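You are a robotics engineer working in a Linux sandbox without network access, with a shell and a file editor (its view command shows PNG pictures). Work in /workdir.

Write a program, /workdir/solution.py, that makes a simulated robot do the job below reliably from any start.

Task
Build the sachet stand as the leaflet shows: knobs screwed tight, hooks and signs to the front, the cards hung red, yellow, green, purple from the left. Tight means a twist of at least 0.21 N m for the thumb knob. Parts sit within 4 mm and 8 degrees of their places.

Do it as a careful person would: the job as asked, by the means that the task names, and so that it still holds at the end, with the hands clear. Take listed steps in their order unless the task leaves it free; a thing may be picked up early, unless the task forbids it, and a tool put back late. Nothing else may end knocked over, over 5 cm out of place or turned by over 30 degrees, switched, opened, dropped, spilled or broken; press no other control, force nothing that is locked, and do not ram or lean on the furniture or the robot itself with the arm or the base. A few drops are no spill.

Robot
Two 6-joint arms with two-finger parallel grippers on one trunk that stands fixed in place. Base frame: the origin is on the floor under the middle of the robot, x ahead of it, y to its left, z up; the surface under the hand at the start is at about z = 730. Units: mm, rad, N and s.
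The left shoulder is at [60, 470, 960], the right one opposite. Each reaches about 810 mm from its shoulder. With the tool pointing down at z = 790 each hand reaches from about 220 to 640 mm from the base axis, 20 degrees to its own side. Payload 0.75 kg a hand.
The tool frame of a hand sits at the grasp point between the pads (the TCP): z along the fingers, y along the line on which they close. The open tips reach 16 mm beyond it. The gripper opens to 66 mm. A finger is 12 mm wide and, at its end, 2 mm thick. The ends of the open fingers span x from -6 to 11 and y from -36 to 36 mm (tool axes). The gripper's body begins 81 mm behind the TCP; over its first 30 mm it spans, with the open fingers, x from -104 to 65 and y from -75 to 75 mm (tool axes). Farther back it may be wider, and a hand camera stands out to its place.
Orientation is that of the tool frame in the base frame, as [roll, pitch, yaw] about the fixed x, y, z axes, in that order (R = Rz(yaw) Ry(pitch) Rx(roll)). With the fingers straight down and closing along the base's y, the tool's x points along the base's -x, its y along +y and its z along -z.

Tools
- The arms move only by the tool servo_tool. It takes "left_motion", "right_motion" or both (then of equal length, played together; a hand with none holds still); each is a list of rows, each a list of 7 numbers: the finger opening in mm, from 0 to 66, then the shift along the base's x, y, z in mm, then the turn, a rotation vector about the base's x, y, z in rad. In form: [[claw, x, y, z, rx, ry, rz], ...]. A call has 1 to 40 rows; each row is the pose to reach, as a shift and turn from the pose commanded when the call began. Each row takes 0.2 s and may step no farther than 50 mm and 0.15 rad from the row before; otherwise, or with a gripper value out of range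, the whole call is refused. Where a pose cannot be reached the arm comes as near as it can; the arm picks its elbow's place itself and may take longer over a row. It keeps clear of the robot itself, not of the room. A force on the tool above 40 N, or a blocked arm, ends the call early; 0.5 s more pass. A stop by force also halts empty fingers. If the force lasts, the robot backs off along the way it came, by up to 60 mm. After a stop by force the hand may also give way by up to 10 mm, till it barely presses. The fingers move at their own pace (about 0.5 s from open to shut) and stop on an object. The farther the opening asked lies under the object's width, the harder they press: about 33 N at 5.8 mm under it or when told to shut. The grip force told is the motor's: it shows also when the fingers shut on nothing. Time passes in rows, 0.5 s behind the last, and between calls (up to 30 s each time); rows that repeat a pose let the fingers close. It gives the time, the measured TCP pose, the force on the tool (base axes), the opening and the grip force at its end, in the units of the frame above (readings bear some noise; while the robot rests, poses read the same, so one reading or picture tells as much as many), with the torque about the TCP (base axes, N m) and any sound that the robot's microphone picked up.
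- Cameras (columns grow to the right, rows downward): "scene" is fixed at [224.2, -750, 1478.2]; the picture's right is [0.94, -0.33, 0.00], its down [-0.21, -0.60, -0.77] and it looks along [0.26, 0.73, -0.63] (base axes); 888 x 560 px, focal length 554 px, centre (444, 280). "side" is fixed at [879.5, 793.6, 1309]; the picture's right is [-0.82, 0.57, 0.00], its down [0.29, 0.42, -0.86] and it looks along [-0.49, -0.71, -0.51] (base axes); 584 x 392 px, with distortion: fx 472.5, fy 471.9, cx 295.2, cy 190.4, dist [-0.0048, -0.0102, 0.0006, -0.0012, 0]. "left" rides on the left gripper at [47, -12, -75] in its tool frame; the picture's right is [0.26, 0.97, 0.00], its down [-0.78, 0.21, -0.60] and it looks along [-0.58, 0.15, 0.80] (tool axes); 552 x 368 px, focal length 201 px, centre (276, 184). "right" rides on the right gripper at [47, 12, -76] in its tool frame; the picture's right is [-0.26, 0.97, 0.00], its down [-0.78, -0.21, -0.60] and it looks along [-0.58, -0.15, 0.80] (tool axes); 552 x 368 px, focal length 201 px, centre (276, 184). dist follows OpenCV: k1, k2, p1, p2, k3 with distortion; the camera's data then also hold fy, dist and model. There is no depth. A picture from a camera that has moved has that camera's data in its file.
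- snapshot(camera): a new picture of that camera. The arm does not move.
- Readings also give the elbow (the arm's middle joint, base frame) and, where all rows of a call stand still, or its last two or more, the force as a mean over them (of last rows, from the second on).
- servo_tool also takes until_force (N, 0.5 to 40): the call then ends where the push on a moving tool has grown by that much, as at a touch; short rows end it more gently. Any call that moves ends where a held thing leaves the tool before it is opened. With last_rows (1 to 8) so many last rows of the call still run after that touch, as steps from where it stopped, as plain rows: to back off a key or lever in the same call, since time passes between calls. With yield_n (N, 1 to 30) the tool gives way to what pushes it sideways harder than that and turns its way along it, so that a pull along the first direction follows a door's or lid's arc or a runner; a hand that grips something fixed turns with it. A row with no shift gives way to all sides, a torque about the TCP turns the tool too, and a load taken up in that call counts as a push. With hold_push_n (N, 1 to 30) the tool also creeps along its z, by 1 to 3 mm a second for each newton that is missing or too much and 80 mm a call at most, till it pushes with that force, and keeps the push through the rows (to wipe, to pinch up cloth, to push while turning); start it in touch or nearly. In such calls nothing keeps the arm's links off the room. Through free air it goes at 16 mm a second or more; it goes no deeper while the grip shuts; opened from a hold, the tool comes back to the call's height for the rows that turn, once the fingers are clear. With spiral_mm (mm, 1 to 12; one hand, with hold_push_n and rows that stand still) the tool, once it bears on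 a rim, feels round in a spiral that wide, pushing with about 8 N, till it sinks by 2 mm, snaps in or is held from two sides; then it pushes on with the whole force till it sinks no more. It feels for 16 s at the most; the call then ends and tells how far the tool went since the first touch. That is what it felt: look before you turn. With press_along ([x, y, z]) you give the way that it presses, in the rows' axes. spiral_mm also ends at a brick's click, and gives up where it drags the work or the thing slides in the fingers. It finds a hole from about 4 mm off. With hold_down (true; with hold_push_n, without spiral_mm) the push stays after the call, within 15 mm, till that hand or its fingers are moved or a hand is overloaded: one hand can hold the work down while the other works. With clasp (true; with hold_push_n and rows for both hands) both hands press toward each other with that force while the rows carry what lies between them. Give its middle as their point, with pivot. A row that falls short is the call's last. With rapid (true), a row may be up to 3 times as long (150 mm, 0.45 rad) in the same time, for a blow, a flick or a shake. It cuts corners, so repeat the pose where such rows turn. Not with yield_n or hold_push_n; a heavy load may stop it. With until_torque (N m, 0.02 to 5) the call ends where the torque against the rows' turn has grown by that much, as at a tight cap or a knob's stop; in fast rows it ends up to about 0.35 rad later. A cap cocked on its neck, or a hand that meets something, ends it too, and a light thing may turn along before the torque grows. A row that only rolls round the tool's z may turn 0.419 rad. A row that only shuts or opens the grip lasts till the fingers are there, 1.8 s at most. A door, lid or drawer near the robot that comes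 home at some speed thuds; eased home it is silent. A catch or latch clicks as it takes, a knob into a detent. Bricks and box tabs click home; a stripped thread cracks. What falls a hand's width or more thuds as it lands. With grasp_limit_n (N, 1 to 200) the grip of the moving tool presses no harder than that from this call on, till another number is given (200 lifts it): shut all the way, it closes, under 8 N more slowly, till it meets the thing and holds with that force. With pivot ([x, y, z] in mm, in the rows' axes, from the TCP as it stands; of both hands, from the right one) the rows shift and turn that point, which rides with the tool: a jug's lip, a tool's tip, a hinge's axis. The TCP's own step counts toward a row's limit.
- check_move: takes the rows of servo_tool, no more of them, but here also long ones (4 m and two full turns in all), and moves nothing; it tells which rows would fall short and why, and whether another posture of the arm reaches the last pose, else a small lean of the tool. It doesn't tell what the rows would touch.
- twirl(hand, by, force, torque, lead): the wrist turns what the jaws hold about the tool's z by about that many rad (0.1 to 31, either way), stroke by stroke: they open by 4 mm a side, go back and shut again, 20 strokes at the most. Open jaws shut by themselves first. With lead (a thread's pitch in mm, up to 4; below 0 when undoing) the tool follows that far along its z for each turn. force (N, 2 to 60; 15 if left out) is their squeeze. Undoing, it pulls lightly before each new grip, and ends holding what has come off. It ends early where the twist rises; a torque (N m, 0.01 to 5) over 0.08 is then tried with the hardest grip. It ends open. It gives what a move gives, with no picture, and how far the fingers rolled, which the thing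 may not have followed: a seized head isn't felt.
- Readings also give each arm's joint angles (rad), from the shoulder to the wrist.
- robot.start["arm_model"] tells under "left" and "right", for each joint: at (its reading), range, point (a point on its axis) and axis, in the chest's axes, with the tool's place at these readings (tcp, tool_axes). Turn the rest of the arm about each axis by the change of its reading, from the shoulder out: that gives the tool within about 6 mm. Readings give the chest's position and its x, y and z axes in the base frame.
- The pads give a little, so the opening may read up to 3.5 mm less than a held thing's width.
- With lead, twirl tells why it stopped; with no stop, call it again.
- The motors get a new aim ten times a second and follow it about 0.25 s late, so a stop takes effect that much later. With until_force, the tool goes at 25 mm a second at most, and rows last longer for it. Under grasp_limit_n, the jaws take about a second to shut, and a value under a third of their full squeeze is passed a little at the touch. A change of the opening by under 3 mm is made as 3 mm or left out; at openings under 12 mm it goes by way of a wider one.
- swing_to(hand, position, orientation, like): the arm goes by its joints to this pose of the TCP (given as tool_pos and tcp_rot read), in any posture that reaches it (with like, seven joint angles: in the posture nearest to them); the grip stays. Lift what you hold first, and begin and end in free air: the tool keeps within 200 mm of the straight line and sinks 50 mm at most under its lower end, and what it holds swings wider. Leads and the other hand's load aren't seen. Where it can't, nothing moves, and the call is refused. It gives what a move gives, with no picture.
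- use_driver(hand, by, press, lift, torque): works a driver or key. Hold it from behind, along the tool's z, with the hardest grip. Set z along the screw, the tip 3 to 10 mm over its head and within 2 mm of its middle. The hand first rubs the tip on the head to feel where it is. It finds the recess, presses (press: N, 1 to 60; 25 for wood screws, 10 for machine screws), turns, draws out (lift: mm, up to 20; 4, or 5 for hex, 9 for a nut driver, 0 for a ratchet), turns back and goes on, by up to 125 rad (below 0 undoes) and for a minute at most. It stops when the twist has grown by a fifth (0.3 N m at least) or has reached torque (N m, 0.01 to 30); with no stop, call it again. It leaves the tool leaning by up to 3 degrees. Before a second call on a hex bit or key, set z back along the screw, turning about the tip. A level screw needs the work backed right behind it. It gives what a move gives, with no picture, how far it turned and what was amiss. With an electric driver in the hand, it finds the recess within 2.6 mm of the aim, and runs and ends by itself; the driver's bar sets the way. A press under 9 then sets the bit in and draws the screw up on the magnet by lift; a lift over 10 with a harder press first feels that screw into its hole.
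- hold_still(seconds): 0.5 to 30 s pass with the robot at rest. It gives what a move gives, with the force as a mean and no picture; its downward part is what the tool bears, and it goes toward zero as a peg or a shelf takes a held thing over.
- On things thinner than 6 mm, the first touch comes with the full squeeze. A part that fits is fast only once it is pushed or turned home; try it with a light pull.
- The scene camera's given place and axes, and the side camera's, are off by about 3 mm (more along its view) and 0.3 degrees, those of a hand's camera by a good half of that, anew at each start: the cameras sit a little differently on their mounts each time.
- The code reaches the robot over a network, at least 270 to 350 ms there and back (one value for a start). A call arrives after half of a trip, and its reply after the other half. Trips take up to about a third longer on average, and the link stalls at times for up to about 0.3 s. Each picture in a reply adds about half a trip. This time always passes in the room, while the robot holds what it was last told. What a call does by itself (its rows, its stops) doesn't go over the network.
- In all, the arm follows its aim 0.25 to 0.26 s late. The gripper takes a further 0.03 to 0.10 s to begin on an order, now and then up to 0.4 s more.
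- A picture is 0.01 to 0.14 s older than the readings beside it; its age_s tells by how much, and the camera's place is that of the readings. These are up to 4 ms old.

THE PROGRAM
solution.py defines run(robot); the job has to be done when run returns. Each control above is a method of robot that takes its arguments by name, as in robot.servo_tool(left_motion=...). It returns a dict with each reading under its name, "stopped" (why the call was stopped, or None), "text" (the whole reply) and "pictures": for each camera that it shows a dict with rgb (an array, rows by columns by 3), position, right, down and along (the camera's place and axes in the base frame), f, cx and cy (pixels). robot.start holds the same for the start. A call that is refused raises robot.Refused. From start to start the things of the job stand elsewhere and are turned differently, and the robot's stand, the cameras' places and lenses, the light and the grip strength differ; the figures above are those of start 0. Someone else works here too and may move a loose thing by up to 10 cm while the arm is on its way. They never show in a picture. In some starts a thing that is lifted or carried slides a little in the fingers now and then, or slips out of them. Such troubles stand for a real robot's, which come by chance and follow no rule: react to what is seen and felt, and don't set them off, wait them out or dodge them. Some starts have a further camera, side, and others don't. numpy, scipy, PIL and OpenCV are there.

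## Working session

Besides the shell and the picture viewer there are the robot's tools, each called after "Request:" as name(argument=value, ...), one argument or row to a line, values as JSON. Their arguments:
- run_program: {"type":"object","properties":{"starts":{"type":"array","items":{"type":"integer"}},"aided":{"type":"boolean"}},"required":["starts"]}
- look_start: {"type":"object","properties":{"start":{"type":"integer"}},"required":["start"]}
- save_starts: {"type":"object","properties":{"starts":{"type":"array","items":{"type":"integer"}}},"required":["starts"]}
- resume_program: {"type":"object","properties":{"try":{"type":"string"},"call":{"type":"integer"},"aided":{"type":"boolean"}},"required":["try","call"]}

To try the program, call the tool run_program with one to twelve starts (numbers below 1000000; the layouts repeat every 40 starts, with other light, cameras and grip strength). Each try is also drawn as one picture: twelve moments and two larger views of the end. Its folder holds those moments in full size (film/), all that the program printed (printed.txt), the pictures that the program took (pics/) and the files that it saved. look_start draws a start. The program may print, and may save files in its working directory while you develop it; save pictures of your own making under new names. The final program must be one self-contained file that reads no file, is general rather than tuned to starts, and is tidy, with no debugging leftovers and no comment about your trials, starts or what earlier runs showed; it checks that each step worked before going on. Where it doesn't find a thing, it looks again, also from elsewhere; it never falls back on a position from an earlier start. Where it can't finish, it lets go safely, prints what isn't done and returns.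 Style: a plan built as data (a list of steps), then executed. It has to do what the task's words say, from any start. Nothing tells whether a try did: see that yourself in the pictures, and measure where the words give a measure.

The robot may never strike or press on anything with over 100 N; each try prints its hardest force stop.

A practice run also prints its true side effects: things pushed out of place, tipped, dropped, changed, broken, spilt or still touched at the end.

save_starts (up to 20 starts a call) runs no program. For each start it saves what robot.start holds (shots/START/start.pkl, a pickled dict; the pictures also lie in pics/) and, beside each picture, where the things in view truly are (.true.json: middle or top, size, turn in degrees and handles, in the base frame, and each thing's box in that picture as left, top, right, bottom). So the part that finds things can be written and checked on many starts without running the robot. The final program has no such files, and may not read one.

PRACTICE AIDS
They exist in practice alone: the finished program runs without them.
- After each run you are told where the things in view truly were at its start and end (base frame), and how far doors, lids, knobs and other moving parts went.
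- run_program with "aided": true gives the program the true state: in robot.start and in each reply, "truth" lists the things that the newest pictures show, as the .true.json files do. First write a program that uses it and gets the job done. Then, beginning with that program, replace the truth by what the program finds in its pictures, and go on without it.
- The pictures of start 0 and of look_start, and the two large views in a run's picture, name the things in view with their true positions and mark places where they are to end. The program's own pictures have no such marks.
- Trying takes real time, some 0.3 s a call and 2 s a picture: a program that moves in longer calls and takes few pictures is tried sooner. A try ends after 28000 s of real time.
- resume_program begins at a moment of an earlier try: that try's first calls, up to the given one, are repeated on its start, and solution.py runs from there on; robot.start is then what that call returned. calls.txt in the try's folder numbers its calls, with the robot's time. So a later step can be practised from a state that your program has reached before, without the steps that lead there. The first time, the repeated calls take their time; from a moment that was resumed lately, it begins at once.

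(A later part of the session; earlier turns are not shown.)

```bash
cd /workdir; cat src/h_*.py src/j_*.py
```

```text
# ---------------------------------------------------------------- moving and looking

class Trouble(Exception):
    """A step did not go as it should."""


class NoWay(Trouble):
    """An arm cannot get somewhere."""


class Lost(Trouble):
    """A thing is not where it was taken to be."""

    def __init__(self, name, how="is not where it was"):
        super().__init__(f"the {name} {how}")
        self.name = name


def tolerance(across, along, tilt, spin=None, axis=Z):
    """A matrix that scales a misfit to one: mm across and along an axis, degrees away from it and about it."""
    lengthwise = np.outer(unit(axis), unit(axis))
    crosswise, out = np.eye(3) - lengthwise, np.zeros((6, 6))
    out[:3, :3] = crosswise / across + lengthwise / along
    out[3:, 3:] = crosswise / rad(tilt) + lengthwise / rad(tilt if spin is None else spin)
    return out


def between(A, B, share, point=(0, 0, 0)):
    """A pose on the way from A to B, along which a point that rides with them goes straight."""
    R = turn(share * difference(A, B)[1]) @ A[:3, :3]
    return pose((1 - share) * apply(A, point) + share * apply(B, point) - R @ np.asarray(point, float), R)


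class Cell:
    """The robot, and the estimate of it and of the things around it."""

    def __init__(self, robot):
        self.robot, self.estimate = robot, Estimate()
        self.arms = {hand: Arm(hand, self.estimate, robot.start) for hand in HANDS}
        self.grey, self.fixed, self.views, self.unsurveyed = {}, np.zeros((0, 5, 3)), [], set(TRAYS)
        self.random = np.random.default_rng(1)
        for camera, data in robot.start["pictures"].items():
            self.grey[camera] = grey_level(data["rgb"])
            if camera in HANDS:
                self.calibrate(self.arms[camera], data)
            else:
                self.estimate.put(camera, None, camera_pose(data), spread(2.5, 0.25, 4.5))

    def calibrate(self, arm, data):
        """Finds where a hand's camera sits from the outline of that hand's fingers."""
        self.estimate.put(arm.hand, arm.tool, inv(arm.command) @ camera_pose(data), spread(1.6, 0.2, 2.3))
        self.estimate.put("fingers", arm.tool, np.eye(4), spread(0.15, 0.05), fingers_shape(arm.gap))
        fit = self.estimate.fit(Picture(arm.hand, data, self.grey[arm.hand]), ["fingers"])
        if fit.share > 0.6:
            self.estimate.accept(fit)
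        self.estimate.frames["fingers"].shape = None

    def pose(self, name):
        return self.estimate.pose(name)

    def things(self):
        return [name for name, frame in self.estimate.frames.items() if frame.shape and frame.shown]

    # ------------------------------------------------------------ commands

    def call(self, control, **arguments):
        reply = getattr(self.robot, control)(**arguments)
        for arm in self.arms.values():
            arm.read(reply)
        for hand, arm in self.arms.items():
            if arm.held and arm.opening == 0 and arm.gap < 0.4 * arm.grasp:
                self.lose_step(hand)
                raise Lost(self.release(hand, None), "slipped out of the fingers")
        return reply

    def release(self, hand, parent):
        arm = self.arms[hand]
        name, arm.held = arm.held, None
        self.estimate.attach(name, parent)
        return name

    def send(self, hand, commands, **options):
        """Plays joint commands, one a row; steps that are too long for a row are divided. Tells why it stopped early."""
        arm, poses = self.arms[hand], []
        for q in commands:
            last, T = poses[-1] if poses else arm.command, forward(hand, q)
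            shift, swing = difference(last, T)
            count = int(max(norm(shift) / 48, norm(swing) / 0.145)) + 1
            poses += [between(last, T, (i + 1) / count) for i in range(count)]
        for first in range(0, len(poses), 40):
            part = poses[first:first + 40]
            rows = [[float(v) for v in np.r_[(arm.opening, *difference(arm.command, T))]] for T in part]
            reply = self.call("servo_tool", **{hand + "_motion": rows}, **options)
            arm.command = part[-1]
            if reply["stopped"] or "out of reach" in reply["text"]:
                self.lose_step(hand)
                return reply["stopped"] or "it fell short"
        return None

    def lose_step(self, hand):
        """After a call that moved the command by itself, takes it to lie where the arm rests."""
        arm = self.arms[hand]
        arm.doubt_sag(1.0)
        arm.command, arm.in_step = forward(hand, arm.q), False

    def regain_step(self, hand):
        """Sets the command anew as a whole pose, the one that holds the arm where it is."""
        arm = self.arms[hand]
        sag = arm.lead(arm.q) - arm.friction[:, 0]
        T = forward(hand, arm.q + sag)
        try:
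            self.call("swing_to", hand=hand, position=T[:3, 3].tolist(), like=np.insert(arm.q, 2, 0).tolist(),
                      orientation=Rotation.from_matrix(T[:3, :3]).as_euler("xyz").tolist())
        except self.robot.Refused:
            return
        arm.command, arm.in_step = T, True
        arm.doubt_sag(0)

    def follow(self, hand, path):
        """Moves the readings along a path through free air, then eases the command so that the joints do not creep."""
        arm = self.arms[hand]
        before, (commands, way) = arm.q, arm.commands(path)
        stopped = self.send(hand, [*commands, commands[-1], commands[-1], path[-1] + arm.lead(path[-1])])
        if stopped:
            raise Trouble(f"the {hand} arm was stopped: {stopped}")
        arm.learn(before, commands[-1], way)

    def urge(self, hand, path, extra=0.0):
        """Follows a path as far as what the tool touches allows; the extra is added to the commands and stays."""
        commands = list(np.array(self.arms[hand].commands(path)[0]) + extra)
        return self.send(hand, commands + commands[-1:])

    def rest(self, hand, rows=1, **options):
        """Commands the arm to where it is, so that it presses on nothing; the fingers go to their opening."""
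        arm = self.arms[hand]
        return self.send(hand, [arm.q + arm.lead(arm.q)] * rows, **options)

    def fingers(self, hand, opening, **options):
        arm = self.arms[hand]
        arm.opening = opening
        self.call("servo_tool", **{hand + "_motion": [[float(opening), 0, 0, 0, 0, 0, 0]] * 2}, **options)
        return arm.gap

    def roll(self, hand, angle, **options):
        """Turns the tool about its own axis by the wrist's last joint alone. Tells why it stopped early."""
        arm = self.arms[hand]
        count = int(abs(angle) / (0.4 if arm.in_step else 0.14)) + 1
        rows = [[float(v) for v in np.r_[arm.opening, 0, 0, 0, angle * (i + 1) / count * arm.command[:3, 2]]] for i in range(count)]
        reply = self.call("servo_tool", **{hand + "_motion": (rows + rows[-1:])[:40]}, **options)
        arm.command = arm.command @ pose(R=Rz(angle * min(40 / count, 1)))
        if reply["stopped"]:
            self.lose_step(hand)
        return reply["stopped"]

    def line(self, hand, T, pace=12.0, point=(0, 0, 0)):
        """Readings along the straight way to a true pose, pace mm apart."""
        arm = self.arms[hand]
        now = arm.true_pose()
        count = int(max(norm(apply(T, point) - apply(now, point)) / pace, norm(difference(now, T)[1]) / (0.006 * pace))) + 1
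        path = [arm.solve(between(now, T, (i + 1) / count, point)) for i in range(count)]
        if min(map(joint_room, path)) < -0.02 or np.abs(np.diff([arm.q, *path], axis=0)).max() > 0.6:
            raise NoWay(f"the {hand} arm cannot go straight there")
        return path

    def slide(self, hand, T, pace=12.0, point=(0, 0, 0)):
        self.follow(hand, self.line(hand, T, pace, point))

    def settle(self, hand, T, within, point=(0, 0, 0), tries=5):
        """Nudges the tool toward a close pose until its misfit is within the tolerance; gives the misfit that is left."""
        arm = self.arms[hand]
        for attempt in range(tries + 1):
            q, misfit = arm.fewest_joints(T, point, within)
            if misfit < 1 or attempt == tries or np.array_equal(q, arm.q):
                return misfit
            count = int(np.abs(q - arm.q).max() / rad(2.5)) + 1
            self.follow(hand, np.linspace(arm.q, q, count + 1)[1:])

    # ------------------------------------------------------------ keeping clear

    def obstacles(self, hand, ignore=()):
        other = self.arms[OTHER[hand]]
        skip = {*ignore, self.arms[hand].held, other.held}
        parts = [placed(self.pose(n), SHAPES[n].boxes) for n in self.things() if n not in skip]
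        parts += [placed(self.pose(n), FULL_RACKS[n]) for n in self.things() if n in self.unsurveyed]
        return np.concatenate([TRUNK, self.fixed, *parts, *([] if other.hand in skip else [other.boxes(other.q, other.gap)])])

    def clearance(self, hand, path, obstacles, gap=None):
        """The least distance from the obstacles at each point of a path."""
        arm = self.arms[hand]
        boxes = np.concatenate([arm.boxes(q, arm.gap if gap is None else gap) for q in path])
        return separation(boxes, obstacles).reshape(len(path), -1).min(1)

    def route(self, hand, goal):
        """Corners of a short way in joint space that keeps its distance, less so near ends that lie closer than that."""
        arm, obstacles, nodes, verdicts = self.arms[hand], self.obstacles(hand), [self.arms[hand].q, goal], {}
        tips, room = np.array([forward(hand, q)[:3, 3] for q in nodes]), self.clearance(hand, nodes, obstacles)

        def clear(path):
            away = norm(np.array([forward(hand, q)[:3, 3] for q in path])[:, None] - tips, axis=2)
            needed = np.minimum((np.minimum(room - 2, 15) + 0.12 * np.maximum(away - 15, 0)).min(1), margin)
            return bool(np.all(self.clearance(hand, path, obstacles) >= needed))

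        def passable(i, j):
            if (i, j) not in verdicts:
                path = np.linspace(nodes[i], nodes[j], int(lengths[i, j] / 25) + 2)
                verdicts[i, j] = verdicts[j, i] = all(clear(path[k::4]) for k in (2, 0, 1, 3))
                lengths[i, j] = lengths[j, i] = lengths[i, j] * verdicts[i, j]
            return verdicts[i, j]

        def detour():
            q = nodes[0] + np.clip(self.random.uniform(-1, 2), 0, 1) * (goal - nodes[0])
            T = arm.pose_at(self.random.choice(nodes) if self.random.random() < 0.3 else q)
            ways = [Z, -T[:3, 2], *(self.random.normal(size=(2, 3)) * 0.7 + Z + unit((shoulder(hand) - T[:3, 3]) * [1, 1, 0]) / 2)]
            return arm.solve(shifted(T, 320 / 12 ** self.random.random() * unit(self.random.choice(ways))))

        for margin in (22, 22, 22, 16, 12):
            verdicts = {leg: verdict for leg, verdict in verdicts.items() if verdict or margin == 22}
            lengths = np.abs(np.array(nodes)[:, None] - nodes) @ [600, 600, 450, 200, 200, 120] + 80
            for leg in verdicts:
                lengths[leg] *= verdicts[leg]
            while (toward := dijkstra(lengths, indices=1, return_predecessors=True)[1])[0] >= 0:
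                way = [0]
                while way[-1] != 1:
                    way.append(toward[way[-1]])
                if all(passable(*leg) for leg in sorted(zip(way, way[1:]), key=min)):
                    return [nodes[i] for i in way[1:]]
            nodes += [q for q in (detour() for _ in range(70)) if joint_room(q) > 0.02 and clear([q])]
        raise NoWay(f"no clear way for the {hand} arm")

    def travel(self, hand, T, pace=40.0):
        """Takes the tool to a true pose by a clear way."""
        arm = self.arms[hand]
        goal = arm.solve(T)
        if joint_room(goal) < 0:
            raise NoWay(f"the {hand} arm does not reach there")
        if not arm.in_step and self.clearance(hand, [arm.q], self.obstacles(hand))[0] > 20:
            self.regain_step(hand)
        path = [arm.q]
        for corner in self.route(hand, goal):
            a, b = path[-1], corner
            if np.abs(b - a).max() > 1e-6:
                dense = np.array([forward(hand, q) for q in np.linspace(a, b, 9)])
                steps = np.array([list(map(norm, difference(A, B))) for A, B in zip(dense, dense[1:])]).sum(0)
                count = int(1.25 * max(steps[0] / pace, steps[1] / (0.0033 * pace))) + 1
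                share = np.linspace(0, 1, count + 1)[1:]
                path += list(a + np.outer(share - 0.12 * np.sin(2 * np.pi * share), b - a))
        self.follow(hand, path[1:] or [goal])

    # ------------------------------------------------------------ pictures

    def snap(self, camera):
        return self.picture(camera, self.robot.snapshot(camera=camera)["pictures"][camera])

    def picture(self, camera, data):
        return self.masked(Picture(camera, data, self.grey[camera]))

    def masked(self, picture):
        """The picture with the arms blocked out."""
        camera, eye, picture.blocked = picture.name, inv(self.pose(picture.name)), 0 * picture.blocked
        for hand, arm in self.arms.items():
            if hand == camera:
                hulls = [apply(arm.true_pose(), (np.array(h) + [0, arm.gap / 2, 0]) * [1, s, 1]) for h in FINGER_OUTLINES for s in (-1, 1)]
            else:
                boxes = arm.boxes(arm.q, arm.gap)[:len(gripper_boxes(0)) + 3]
                boxes[:, 4] += 2
                hulls = corners(boxes)
            for hull in hulls:
                points = apply(eye, hull)
                if hand == camera or points[:, 2].min() > 10:
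                    pixels = np.clip(picture.project(points), -9e3, 9e3).astype(np.int32)
                    cv2.fillConvexPoly(picture.blocked, cv2.convexHull(pixels), 1)
        picture.blocked = cv2.dilate(picture.blocked, np.ones((7, 7), np.uint8))
        return picture

    def look(self, camera, names, picture=None, least=0.45):
        """Fits the named things to a picture; those that it bears out correct the estimate. Gives the fit."""
        picture = picture or self.snap(camera)
        first = self.estimate.fit(picture, names)
        if first.merit < 0.6:
            first = max(first, self.estimate.fit(picture, names, 4), key=lambda fit: fit.merit)
        fit = first
        for _ in range(2):
            good = [n for n in fit.counts if fit.counts[n] >= 5 and fit.support[n] >= least]
            if len(good) == sum(count >= 5 for count in fit.counts.values()) or not good:
                break
            fit = self.estimate.fit(picture, good)
        if good and fit.merit > 0.51:
            self.estimate.accept(fit)
        return Fit(fit.step, fit.shrink, fit.surprise, {**first.support, **fit.support}, {**first.counts, **fit.counts})


# ---------------------------------------------------------------- taking hold and letting go

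PAD, STANDOFF = np.array([2.5, 0, 5.0]), 27.0


def grip_at(point, closing, approach):
    """The tool's pose in a thing's frame, with the middle of the pads at that point."""
    y, z = unit(closing), unit(approach)
    R = np.c_[np.cross(y, z), y, z]
    return pose(point - R @ PAD, R)


def backed(T, distance):
    return T @ pose((0, 0, -distance))


class Hands(Survey):
    def near(self, name, radius=260):
        """The things around one thing, itself first."""
        middle = self.pose(name)[:3, 3]
        return [name] + [n for n in self.things() if n != name and norm(self.pose(n)[:2, 3] - middle[:2]) < radius]

    def standing_off(self, hand, name, T, distance):
        """Readings up to that far back from a tool pose, as the arm's length and the room allow."""
        arm, obstacles = self.arms[hand], self.obstacles(hand, [name, OTHER[hand]])
        for far in np.arange(distance, STANDOFF, -9):
            q = arm.solve(within_reach(hand, backed(T, far)))
            if joint_room(q) > 0.02 and self.clearance(hand, [q], obstacles, arm.opening)[0] > 6:
                return q
        return arm.solve(backed(T, STANDOFF))

    def reach_for(self, hand, name, grip, opening):
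        """Brings the open fingers round a thing."""
        arm = self.arms[hand]
        arm.opening = opening
        self.travel(hand, arm.pose_at(self.standing_off(hand, name, self.pose(name) @ grip, 2 * STANDOFF)))
        self.verify(hand, name, self.near(name), spread(10, 2, 1, 6))
        self.slide(hand, backed(self.pose(name) @ grip, STANDOFF))
        self.look(hand, self.near(name))
        self.settle(hand, backed(self.pose(name) @ grip, STANDOFF), tolerance(2, 5, 2, axis=arm.true_pose()[:3, 2]), PAD, 2)
        self.slide(hand, self.pose(name) @ grip, 8)
        if self.settle(hand, self.pose(name) @ grip, tolerance(1.3, 1.5, 2, axis=arm.true_pose()[:3, 2]), PAD, 3) > 4:
            raise Lost(name, "keeps the fingers off")

    def back_off(self, hand, name):
        """Draws the open fingers straight back from a thing, and then a little farther."""
        start = self.arms[hand].true_pose()
        path = self.line(hand, backed(start, STANDOFF), 9)
        self.follow(hand, path + list(np.linspace(path[-1], self.standing_off(hand, name, start, 1.8 * STANDOFF), 3)[1:]))

    def take(self, hand, name, grip):
        """Closes the fingers on a thing; from then on it rides with the tool, flat between the pads."""
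        arm, estimate = self.arms[hand], self.estimate
        self.reach_for(hand, name, grip.skew @ grip.pose, grip.opening)
        if not max(grip.width - 3.6, 0.4 * grip.width) < self.fingers(hand, 0) < grip.width + 2.5:
            raise Lost(name, "is not between the fingers")
        estimate.frames[name].base = estimate.frames[name].base @ grip.skew
        estimate.attach(name, arm.tool)
        arm.held, arm.grasp = name, arm.gap
        self.align_with_pads(hand, grip.pose)

    def align_with_pads(self, hand, grip):
        arm, estimate = self.arms[hand], self.estimate
        name, pads = arm.held, pose(PAD)
        estimate.loosen(name, [0.5, 3, 0.5, rad(5), rad(1.2), rad(5)], grip @ pads)
        for _ in range(2):
            off = inv(pads) @ estimate.relative(name, arm.tool) @ grip @ pads
            A = np.zeros((6, len(estimate.P)))
            A[:, estimate.frames[name].columns] = adjoint(inv(grip @ pads))
            estimate.observe(A[1::2], -np.r_[off[:3, 3], rotvec(off[:3, :3])][1::2], [0.25, rad(0.7), rad(0.7)])

    def tool_for(self, hand, T):
        """The tool's pose at which the held thing has this pose."""
        arm = self.arms[hand]
        return T @ inv(self.estimate.relative(arm.held, arm.tool))
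```

```bash
cd /workdir; cat src/i_*.py
```

```text
# ---------------------------------------------------------------- finding things

GAZE = unit([0, -0.33, 1])
VIEWS = [f"view {i}" for i in range(4)]


@dataclass
class Rest:
    """One way for a thing to lie: its turn, the height of its middle over the table, and the doubt about both."""
    attitude: np.ndarray
    height: float
    lift: float = 0.1
    tilts: tuple = (0.05, 0.05)
    yaws: tuple = (-180, 180)


LEVEL = np.eye(3)
RESTS = {
    "foot": [Rest(LEVEL, 25)],
    "left tray": [Rest(LEVEL, 21.5, yaws=(-125, -55))],
    "right tray": [Rest(LEVEL, 19, yaws=(-125, -55))],
    "bar": [Rest(LEVEL, 18, 5, (13, 2.5))],
    "knob": [Rest(LEVEL, 16, 0.3, (0.5, 0.5), (0, 45))],
    "post": [Rest(Rx(np.pi / 2), 14, 4, (2, 3))],
    "plate": [], "header": [], "card": [],
    "hook": [Rest(Rx(rad(12)), 17, 3, (6, 2)), Rest(Ry(rad(95)), 17, 5, (6, 8)), Rest(Ry(rad(-95)), 17, 5, (6, 8))]}


@dataclass(eq=False)
class Guess:
    """A pose on a parent, and its doubt in the axes of another pose; the picture is the one that it was found in."""
    parent: str
    base: np.ndarray
    doubt: np.ndarray
    about: np.ndarray = field(default_factory=pose)
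    picture: Picture = None


Outlook = namedtuple("Outlook", "cost hand pose way", defaults=(None, None, None))
cost_of = itemgetter(0)


def slants(tilts, apart):
    """Directions that lean from straight down by these degrees, all round."""
    return [Rz(rad(toward)) @ Ry(-rad(tilt)) @ -Z for tilt in tilts for toward in range(0, 360, apart)]


def kind_of(name):
    return next((word for word in name.split() if word in RESTS), name)


def middle_of(name):
    points = corners(SHAPES[name].boxes).reshape(-1, 3)
    return (points.min(0) + points.max(0)) / 2


def discrepancy(name, A, B):
    """How far apart two poses put a thing; a knob looks the same turned, and so does a post."""
    probes = corners(SHAPES[name].boxes[:1])[0] if kind_of(name) != "hook" else WIRE
    probes = probes * (Z if kind_of(name) in ("knob", "post") else 1)
    return norm(apply(A, probes) - apply(B, probes), axis=1).max()


def sweep(picture, eye, name, rest, centre, reach):
    """Scores a thing's colours and edges against a picture at every place and yaw of a patch of table; gives the best."""
    shape, middle, back = SHAPES[name], middle_of(name), inv(eye)
    size = norm(corners(shape.boxes)[..., :2] - middle[:2], axis=2).max()
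    step = float(np.clip(size / 25 + 1.2, 2.5, 9))
    grid = np.stack(np.meshgrid(*(np.arange(-r, r + 1, step) for r in np.broadcast_to(reach, 2)), [0]), -1).reshape(-1, 3)
    shifts, centre = (grid @ back[:3, :3].T).astype(np.float32), np.r_[centre[:2], TABLE + rest.height]
    scale = max(0.6 * step * picture.f / norm(centre - eye[:3, 3]), 1.3)
    kinds, paints = np.unique(shape.samples[:, 12].astype(int)), np.unique(shape.spots[:, 6].astype(int))
    nearness = np.exp(-0.5 * (np.arange(256) / 4 / scale) ** 2) - 0.35
    layers = [(100 * nearness).astype(np.int8)[picture.edge_distance(MATERIALS[m], b)] for m in kinds for b in range(DIRECTIONS)]
    layers += [(100 * cv2.dilate(picture.material(MATERIALS[m]), None) - 60).astype(np.int8) for m in paints]
    layers = np.pad(np.stack(layers) * (picture.blocked == 0), ((0, 0), (1, 1), (1, 1)))
    (width, height), random, found = picture.size + 2, np.random.default_rng(0), []

    def read(points, alive, layer_at):
        points = points.astype(np.float32) + shifts[alive, None]
        u, v = (points[..., k] / np.maximum(points[..., 2], 10) for k in (0, 1))
        column = np.clip(u * picture.f + picture.centre[0] + 1.5, 0, width - 1).astype(np.int32)
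        row = np.clip(v * picture.f + picture.centre[1] + 1.5, 0, height - 1).astype(np.int32)
        return layers.ravel()[(layer_at(u, v) * height + row) * width + column] / 100

    for yaw in np.arange(*rad(rest.yaws), 1.4 * step / size):
        R = Rz(yaw) @ rest.attitude
        T = pose(centre - R @ middle, R)
        C, alive, scores = back @ T, np.arange(len(grid)), np.zeros(len(grid))
        spots, s = shape.turned_to(inv(C)[:3, 3]), facing(picture, name, shape, C)
        if len(spots):
            scores += 0.6 * read(apply(C, spots[:, :3]), alive, lambda u, v: len(kinds) * DIRECTIONS + np.searchsorted(paints, spots[:, 6])).mean(1)
            alive = np.flatnonzero(scores > min(scores.max() - 0.2, np.percentile(scores, 97)))
        s = s.only(~hidden(inv(C)[:3, 3], s.points, shape.solids))
        s = s.only(random.permutation(len(s.points))[:130])
        weights = s.weights * np.where(s.outline, 1, 0.4)
        for some in (slice(20), slice(20, None)):
            t = (s.tangents[some] @ C[:3, :3].T * s.sides[some, None]).astype(np.float32).T
            first = np.searchsorted(kinds, s.materials[some]) * DIRECTIONS
            bins = lambda u, v: (np.arctan2(u * t[2] - t[0], t[1] - v * t[2]) * DIRECTIONS / 2 / np.pi + DIRECTIONS + 0.5).astype(np.int32)
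            scores[alive] += read(apply(C, s.points[some]), alive, lambda u, v: first + bins(u, v) % DIRECTIONS) @ weights[some] / weights.sum()
            alive = alive[np.argsort(-scores[alive])[:len(alive) // 6 + 60]]
        found += [(scores[i], shifted(T, grid[i])) for i in alive[:40]]
    return found, step, size


class Finding(Cell):
    refound, witness = None, ()

    def park(self, hand):
        """Takes a hand out of the other's way."""
        T = leaning((260, -400 * SIDE[hand], 1060))
        if norm(self.arms[hand].true_pose()[:3, 3] - T[:3, 3]) > 60:
            self.travel(hand, T)

    def strain(self, hand, T, gap, obstacles):
        """How ill a tool pose suits an arm; infinite where the arm cannot take it. The fingertips may come close."""
        arm = self.arms[hand]
        q = arm.solve(T)
        if joint_room(q) < 0.02 or q[2] < 0.42:
            return np.inf
        room = separation(arm.boxes(q, gap), obstacles)
        room[:2 * len(FINGER)] += np.tile([4, 2, 0, 0, 0], 2)
        if room.min() < 3:
            return np.inf
        cramped = 40 * max(0.3 - joint_room(q), 0) + 300 * max(0.06 - joint_room(q), 0) + 25 * max(0.95 - q[2], 0) + 10 * max(0.45 - q[4], 0)
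        return cramped + 0.6 * max(14 - room[len(FINGER) * 2:].min(), 0) + 0.4 * max(8 - room.min(), 0)

    def outlooks(self, hand, point, distance, way, cost):
        """The tool poses at which a hand's camera looks that way at a point, each with its cost."""
        arm, mount = self.arms[hand], self.estimate.frames[hand].base
        level = Rotation.align_vectors([way], [mount[:3, :3] @ GAZE])[0].as_matrix()
        for roll in rad(np.arange(0, 360, 30)):
            R = turn(roll * way) @ level
            T = pose(point - distance * way - R @ mount[:3, 3], R)
            q = arm.solve(T)
            if joint_room(q) > 0.1:
                yield Outlook(cost + 3 * np.abs(q - arm.q).max(), hand, T, way)

    def easiest(self, outlooks, obstacles):
        """The outlook that costs least with its strain, among those that keep well clear of each hand's obstacles."""
        best = Outlook(np.inf)
        for cost, hand, T, way in sorted(outlooks, key=cost_of):
            arm = self.arms[hand]
            if cost < best.cost and self.clearance(hand, [arm.solve(T)], obstacles[hand])[0] > 35:
                best = min(best, Outlook(cost + self.strain(hand, T, arm.gap, obstacles[hand]), hand, T, way), key=cost_of)
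        return best

    def vantage(self, point, distance, used, hands, wish):
        """Takes a hand's camera to where it sees a point from a direction not yet used."""
        outlooks = []
        for way in (-Z, *slants((18, 35, 50), 45)):
            cost = 0.3 * angle_between(way, wish) + sum(max(40 - angle_between(way, other), 0) for other in used)
            outlooks += [outlook for hand in hands for outlook in self.outlooks(hand, point, distance, way, cost)]
        best = self.easiest(outlooks, {hand: self.obstacles(hand, [OTHER[hand]]) for hand in hands})
        if not best.hand:
            raise Trouble("no camera gets a view there")
        self.park(OTHER[best.hand])
        self.travel(best.hand, best.pose)
        return best

    def keep(self, picture):
        """Holds on to a picture for later searches; a hand's picture gets a frame of its own, where its camera was."""
        if picture.name in HANDS:
            names = [view.name for view in self.views if view.name not in self.grey]
            name = next((n for n in VIEWS if n not in names), None) or names[0]
            self.estimate.put(name, picture.name, np.eye(4), np.zeros(6))
            self.estimate.attach(name, None)
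            picture.name = name
        self.views = [view for view in self.views if view.name != picture.name] + [picture]
        self.look(picture.name, self.things(), picture)

    def view(self, point, distance, used=(), hands=HANDS, wish=-Z):
        outlook = self.vantage(point, distance, used, hands, wish)
        self.keep(self.snap(outlook.hand))
        return outlook.way

    def look_afresh(self):
        self.views = []
        for camera in sorted(set(self.grey) - set(HANDS)):
            self.keep(self.snap(camera))

    def lineage(self, name):
        """A thing and what it rests on, from the table up."""
        parent = self.estimate.frames[name].parent
        return (self.lineage(parent) if parent in SHAPES else []) + [name]

    def surroundings(self, name):
        return np.concatenate([TRUNK, *(placed(self.pose(n), SHAPES[n].boxes) for n in self.things() if name not in self.lineage(n))])

    def guesses(self, picture, name, centre, reach):
        """The likeliest few poses of a thing that differ from each other and leave room for the other things."""
        others, middle, found, out = self.surroundings(name), middle_of(name), [], []
        for rest in RESTS[kind_of(name)]:
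            poses, step, size = sweep(picture, self.pose(picture.name), name, rest, centre, reach)
            doubt, about = np.r_[0.6 * step, 0.6 * step, rest.lift, rad(rest.tilts), step / size], pose(middle, rest.attitude.T)
            found += [(score, Guess(None, T, doubt, about, picture), 3 * step, step + rest.lift) for score, T in poses]
        for score, guess, apart, overlap in sorted(found, key=lambda f: -f[0])[:400]:
            if len(out) < 4 and score > 0.05 and all(discrepancy(name, guess.base, other.base) > apart for other in out):
                if separation(placed(guess.base, SHAPES[name].boxes), others).min() > -2 - overlap:
                    out.append(guess)
        return out

    def evidence(self, picture, name, fit):
        """How well a picture bears a thing out by its edges and colours: above zero for it, below against it."""
        colours = self.estimate.likeness(picture, name, fit.step)
        weight = min(len(colours), 8)
        share = (12 * fit.support[name] + weight * colours.sum() / max(len(colours), 1)) / (12 + weight)
        return (share - 0.6) * np.sqrt(fit.counts[name])

    def judge(self, name, guess):
        """Takes a guess for true and fits it to the kept pictures; gives what each of them says to it."""
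        estimate, verdicts = self.estimate, []
        estimate.put(name, guess.parent, guess.base, np.zeros(6), SHAPES[name])
        estimate.loosen(name, guess.doubt, guess.about)
        if guess.picture in self.views:
            estimate.ride(name, guess.picture.name)
        for picture in sorted(self.views[::-1], key=lambda view: view is not guess.picture):
            fit = estimate.fit(picture, [name])
            verdicts.append(self.evidence(picture, name, fit) * (0.6 if picture.name in self.grey else 1))
            if verdicts[-1] > 0:
                estimate.accept(fit)
            elif sum(verdicts) < -1:
                break
        return np.array(verdicts)

    def decide(self, name, guesses, enough):
        """Keeps the guess that two pictures bear out better than any rival. Gives the best guess's pose, and if it was kept."""
        estimate, trials = self.estimate, []
        if name not in estimate.frames:
            estimate.put(name, None, np.eye(4), np.zeros(6), SHAPES[name])
            estimate.frames[name].shown = False
        before = estimate.save()
        for guess in list(guesses):
            verdicts = self.judge(name, guess)
            if not guess.parent and separation(placed(self.pose(name), SHAPES[name].boxes), self.surroundings(name)).min() < -6:
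                verdicts = np.array([-2.0])
            trials.append((verdicts.sum() + 1.5 * bool(guess.parent), (verdicts > 0.3).sum(), self.pose(name), estimate.save()))
            estimate.restore(before)
            if verdicts.sum() < -1:
                guesses.remove(guess)
        merit, witnesses, T, after = max(trials, key=lambda trial: trial[0], default=(0, 0, None, None))
        rivals = [m for m, _, U, _ in trials if 9 < discrepancy(name, T, U)
                  and separation(placed(T, SHAPES[name].boxes), placed(U, SHAPES[name].boxes)).min() < 0]
        kept = merit > enough and witnesses > (enough > 2) and merit - max(rivals, default=0) > enough / 4
        if kept:
            estimate.restore(after)
        return (T if merit > 1 else None), kept

    def locate(self, name, centre, reach, seats=()):
        """Finds a thing in one of some seats or anywhere in a patch of table, looking from elsewhere as long as in doubt."""
        guesses, searched, used = list(seats), [], []
        size = np.ptp(corners(SHAPES[name].boxes).reshape(-1, 3), axis=0).max()
        for attempt in range(6):
            best, kept = self.decide(name, guesses, 3.5) if attempt == 0 and seats else (None, False)
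            if not kept:
                for view in self.views[::-1]:
                    if view not in searched and (size > 250 or view.name not in self.grey) and len(guesses) < 10:
                        guesses += self.guesses(view, name, centre, reach)
                        searched.append(view)
                best, kept = self.decide(name, guesses, 3.5 if attempt < 4 else 2)
            if kept:
                return
            aim = np.r_[centre[:2] + 0.5 * np.multiply(reach, ring(0, 0, attempt > 0, 3)[attempt % 3]), TABLE]
            aim = aim if best is None else apply(best, middle_of(name))
            used.append(self.view(aim, 240 + 0.5 * size if best is not None else 400, used, self.free_hands()))
        raise Trouble(f"the {name} is not to be seen")

    def free_hands(self):
        return [hand for hand in HANDS if not self.arms[hand].held]

    def suspect(self, pictures, name, doubt, about, margin=0.11):
        """Adds much doubt about a thing where it then fits the pictures clearly better, as it does when it has shifted."""
        estimate, before, merits = self.estimate, self.estimate.save(), []
        for share in (0, 1):
            estimate.loosen(name, share * np.array(doubt), about)
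            fits = []
            for picture in pictures:
                fits.append(estimate.fit(picture, [name], 1 + 2 * share))
                if fits[-1].merit > 0.51:
                    estimate.accept(fits[-1])
            merits.append(np.average([fit.merit for fit in fits], weights=[np.sqrt(fit.counts[name] + 0.01) for fit in fits]))
            estimate.restore(before)
        moved = merits[1] > max(merits[0] + margin, 0.55)
        estimate.loosen(name, moved * np.array(doubt), about)
        return moved

    def roll_call(self, picture):
        """Makes sure that a picture does not show a tray or the foot to have been moved."""
        estimate = self.estimate
        for name in sorted(set(BASES) & set(self.things()) - {self.refound}):
            here, before = estimate.fit(picture, [name]), estimate.save()
            if here.counts[name] < 30 or here.merit > 0.68:
                continue
            for guess in self.guesses(picture, name, apply(self.pose(name), middle_of(name)), 115):
                estimate.put(name, None, guess.base, np.zeros(6))
                estimate.loosen(name, guess.doubt, guess.about)
                there = estimate.fit(picture, [name])
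                estimate.restore(before)
                if there.counts[name] >= 30 and there.merit > max(here.merit + 0.15, 0.68):
                    raise Lost(name, "has been moved")

    def borne_out(self, name, pictures):
        return sum(self.evidence(picture, name, self.estimate.fit(picture, [name])) for picture in pictures)

    def verify(self, hand, name, marks, doubt):
        """Looks at a thing among its neighbours and makes sure that it is there."""
        pictures, T = [self.snap(camera) for camera in (hand, *self.witness)], self.pose(name)
        self.roll_call(pictures[0])
        self.suspect(pictures, name, doubt, pose(middle_of(name), T[:3, :3].T))
        for picture in pictures:
            self.look(picture.name, marks, picture)
        if self.borne_out(name, pictures) < -1.2 and name != self.refound:
            raise Lost(name)
        self.refound = None
        return pictures

    def settle_on_trays(self):
        """Loose parts that lie on a tray ride with it."""
        for tray, name in product(TRAYS, set(self.things()) - set(BASES)):
            point = apply(self.estimate.relative(name, tray), middle_of(name)) - SHAPES[tray].boxes[0, 0]
            if not self.estimate.frames[name].parent and np.all(np.abs(point[:2]) < SHAPES[tray].boxes[0, 4, :2]):
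                self.estimate.attach(name, tray)

    def refind(self, name):
        """Looks afresh for a thing, and for what it lay on, around the place where it was last known."""
        self.view(apply(self.pose(name), middle_of(name)), 340, (), self.free_hands())
        for thing in self.lineage(name):
            frame = self.estimate.frames[thing]
            seat = Guess(frame.parent, frame.base, spread(12, 0.05, 0.1, 4) if thing in BASES else spread(2, 1, 1, 2))
            self.locate(thing, apply(self.pose(thing), middle_of(thing)), 150, [seat])
        self.settle_on_trays()
        self.refound = name


# ---------------------------------------------------------------- the first look round

POST_RACK = [Guess("left tray", pose((x, 0, 8)), spread(0.4, 0.5, 0.1, 1)) for x in (-35, 35)]
HOOK_RACK = [Guess("left tray", pose((-30 + 48 * i, -155, 22), Rx(rad(3))), spread(0.4, 1.5, 0.4, 2)) for i in range(4)]
CARD_RACK = [Guess("right tray", pose((x, 125, 8)), spread(0.5, 1, 0.1, 1)) for x in (-96, -32, 32, 96)]
SIGN_RACKS = {name: [Guess("right tray", pose((0, y, 8)), spread(0.4, 1, 0.1, 0.4))] for name, y in (("plate", -90), ("header", 0))}
TABLE_TOP = boxes_from([((150, 1200), (-1500, 1500), (TABLE - 60, TABLE))])
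UNSEEN = boxes_from([((230, 1200), (-1500, 1500), (TABLE, 965)), ((560, 1200), (-1500, 1500), (TABLE, 1040))])
BASES = {"right tray": ((450, -380), (170, 230)), "left tray": ((450, 280), (170, 230)), "foot": ((450, -50), (210, 260))}


class Survey(Finding):
    def spot_on(self, name, x, y):
        return apply(self.pose(name), (x, y, 8))

    def forget(self, names):
        for name in set(names) & set(self.things()):
            self.estimate.frames[name].shown = False

    def find_bases(self):
        """Finds the trays and the foot, then the table's edge."""
        for hand in HANDS if self.things() else ():
            self.park(hand)
        self.forget(BASES)
        self.fixed = np.concatenate([TABLE_TOP, UNSEEN])
        self.look_afresh()
        for name, (centre, reach) in BASES.items():
            self.decide(name, [g for view in self.views for g in self.guesses(view, name, np.array(centre), reach)], 1.5)
        for hand, arm in self.arms.items():
            self.slide(hand, shifted(arm.true_pose(), (1065 - arm.true_pose()[2, 3]) * Z), 30)
        for (name, (centre, reach)), hands in zip(BASES.items(), (["right"], ["left"], HANDS)):
            known = name in self.things()
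            self.view(apply(self.pose(name), middle_of(name)) if known else np.r_[centre, TABLE], 420, (), hands)
            self.locate(name, np.array(centre), reach, [Guess(None, self.pose(name), spread(12, 0.05, 0.1, 2))] if known else [])
        self.find_edge()

    def find_edge(self):
        """Finds where the table ends before the trays, and keeps the arms from the leaflet and the rest of the table."""
        trays = np.array([corners(placed(self.pose(n), SHAPES[n].boxes[:1]))[0] for n in TRAYS])
        front, back, middle = trays[..., 0].min(), trays[..., 0].max(), trays[..., 1].mean()
        guesses = [Guess(None, pose((front - d, middle, TABLE)), [9, 0, 0.3, 0, 0, 0.01]) for d in (20, 45, 70)]
        before, trials = self.estimate.save(), []
        for guess in guesses:
            trials.append((self.judge("edge", guess).sum(), self.pose("edge")[0, 3]))
            self.estimate.restore(before)
        merit, edge = max(trials)
        self.edge = min(edge, front - 10) if merit > 2 else front - 15
        self.fixed = np.concatenate([TABLE_TOP, boxes_from([
            ((back + 40, 1200), (middle - 280, middle + 280), (TABLE, 1020)), ((back + 170, 1200), (-1500, 1500), (TABLE, 1500)),
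            ((edge, 1200), (-1500, trays[..., 1].min() - 70), (TABLE, 930)), ((edge, 1200), (trays[..., 1].max() + 260, 1500), (TABLE, 1100))])])

    def survey_right_tray(self):
        centre = self.spot_on("right tray", 0, 20)
        self.view(self.spot_on("right tray", 0, 90) + 60 * Z, 300, (), ["right"], X - Z)
        self.roll_call(self.views[-1])
        self.forget([*SIGN_RACKS, *(colour + " card" for colour in COLOURS)])
        for name, seats in SIGN_RACKS.items():
            self.locate(name, centre, 200, seats)
        for colour in COLOURS:
            self.locate(colour + " card", centre, 200, CARD_RACK)
        self.unsurveyed.discard("right tray")
        self.settle_on_trays()

    def survey_left_tray(self):
        way = self.view(self.spot_on("left tray", 30, -130), 300, (), ["left"])
        self.view(self.spot_on("left tray", -30, -130), 320, [way], ["left"])
        self.roll_call(self.views[-1])
        self.forget(name for name in SHAPES if kind_of(name) in ("post", "hook", "knob", "bar"))
        for i, seat in enumerate(POST_RACK, 1):
            self.locate(f"post {i}", self.spot_on("left tray", 0, -60), 200, [seat])
        loose = [i for i, seat in enumerate(HOOK_RACK, 1) if not self.decide(f"hook {i}", [seat], 3.5)[1]]
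        for i in (1, 2):
            self.locate(f"knob {i}", self.spot_on("left tray", 90, -30), 120)
        self.locate("bar", self.spot_on("left tray", -70, -110), (190, 120))
        for i in loose:
            self.locate(f"hook {i}", apply(self.pose("left tray") @ HOOK_RACK[i - 1].base, middle_of("hook 1")), 120, [HOOK_RACK[i - 1]])
        self.unsurveyed.discard("left tray")
        self.settle_on_trays()
```

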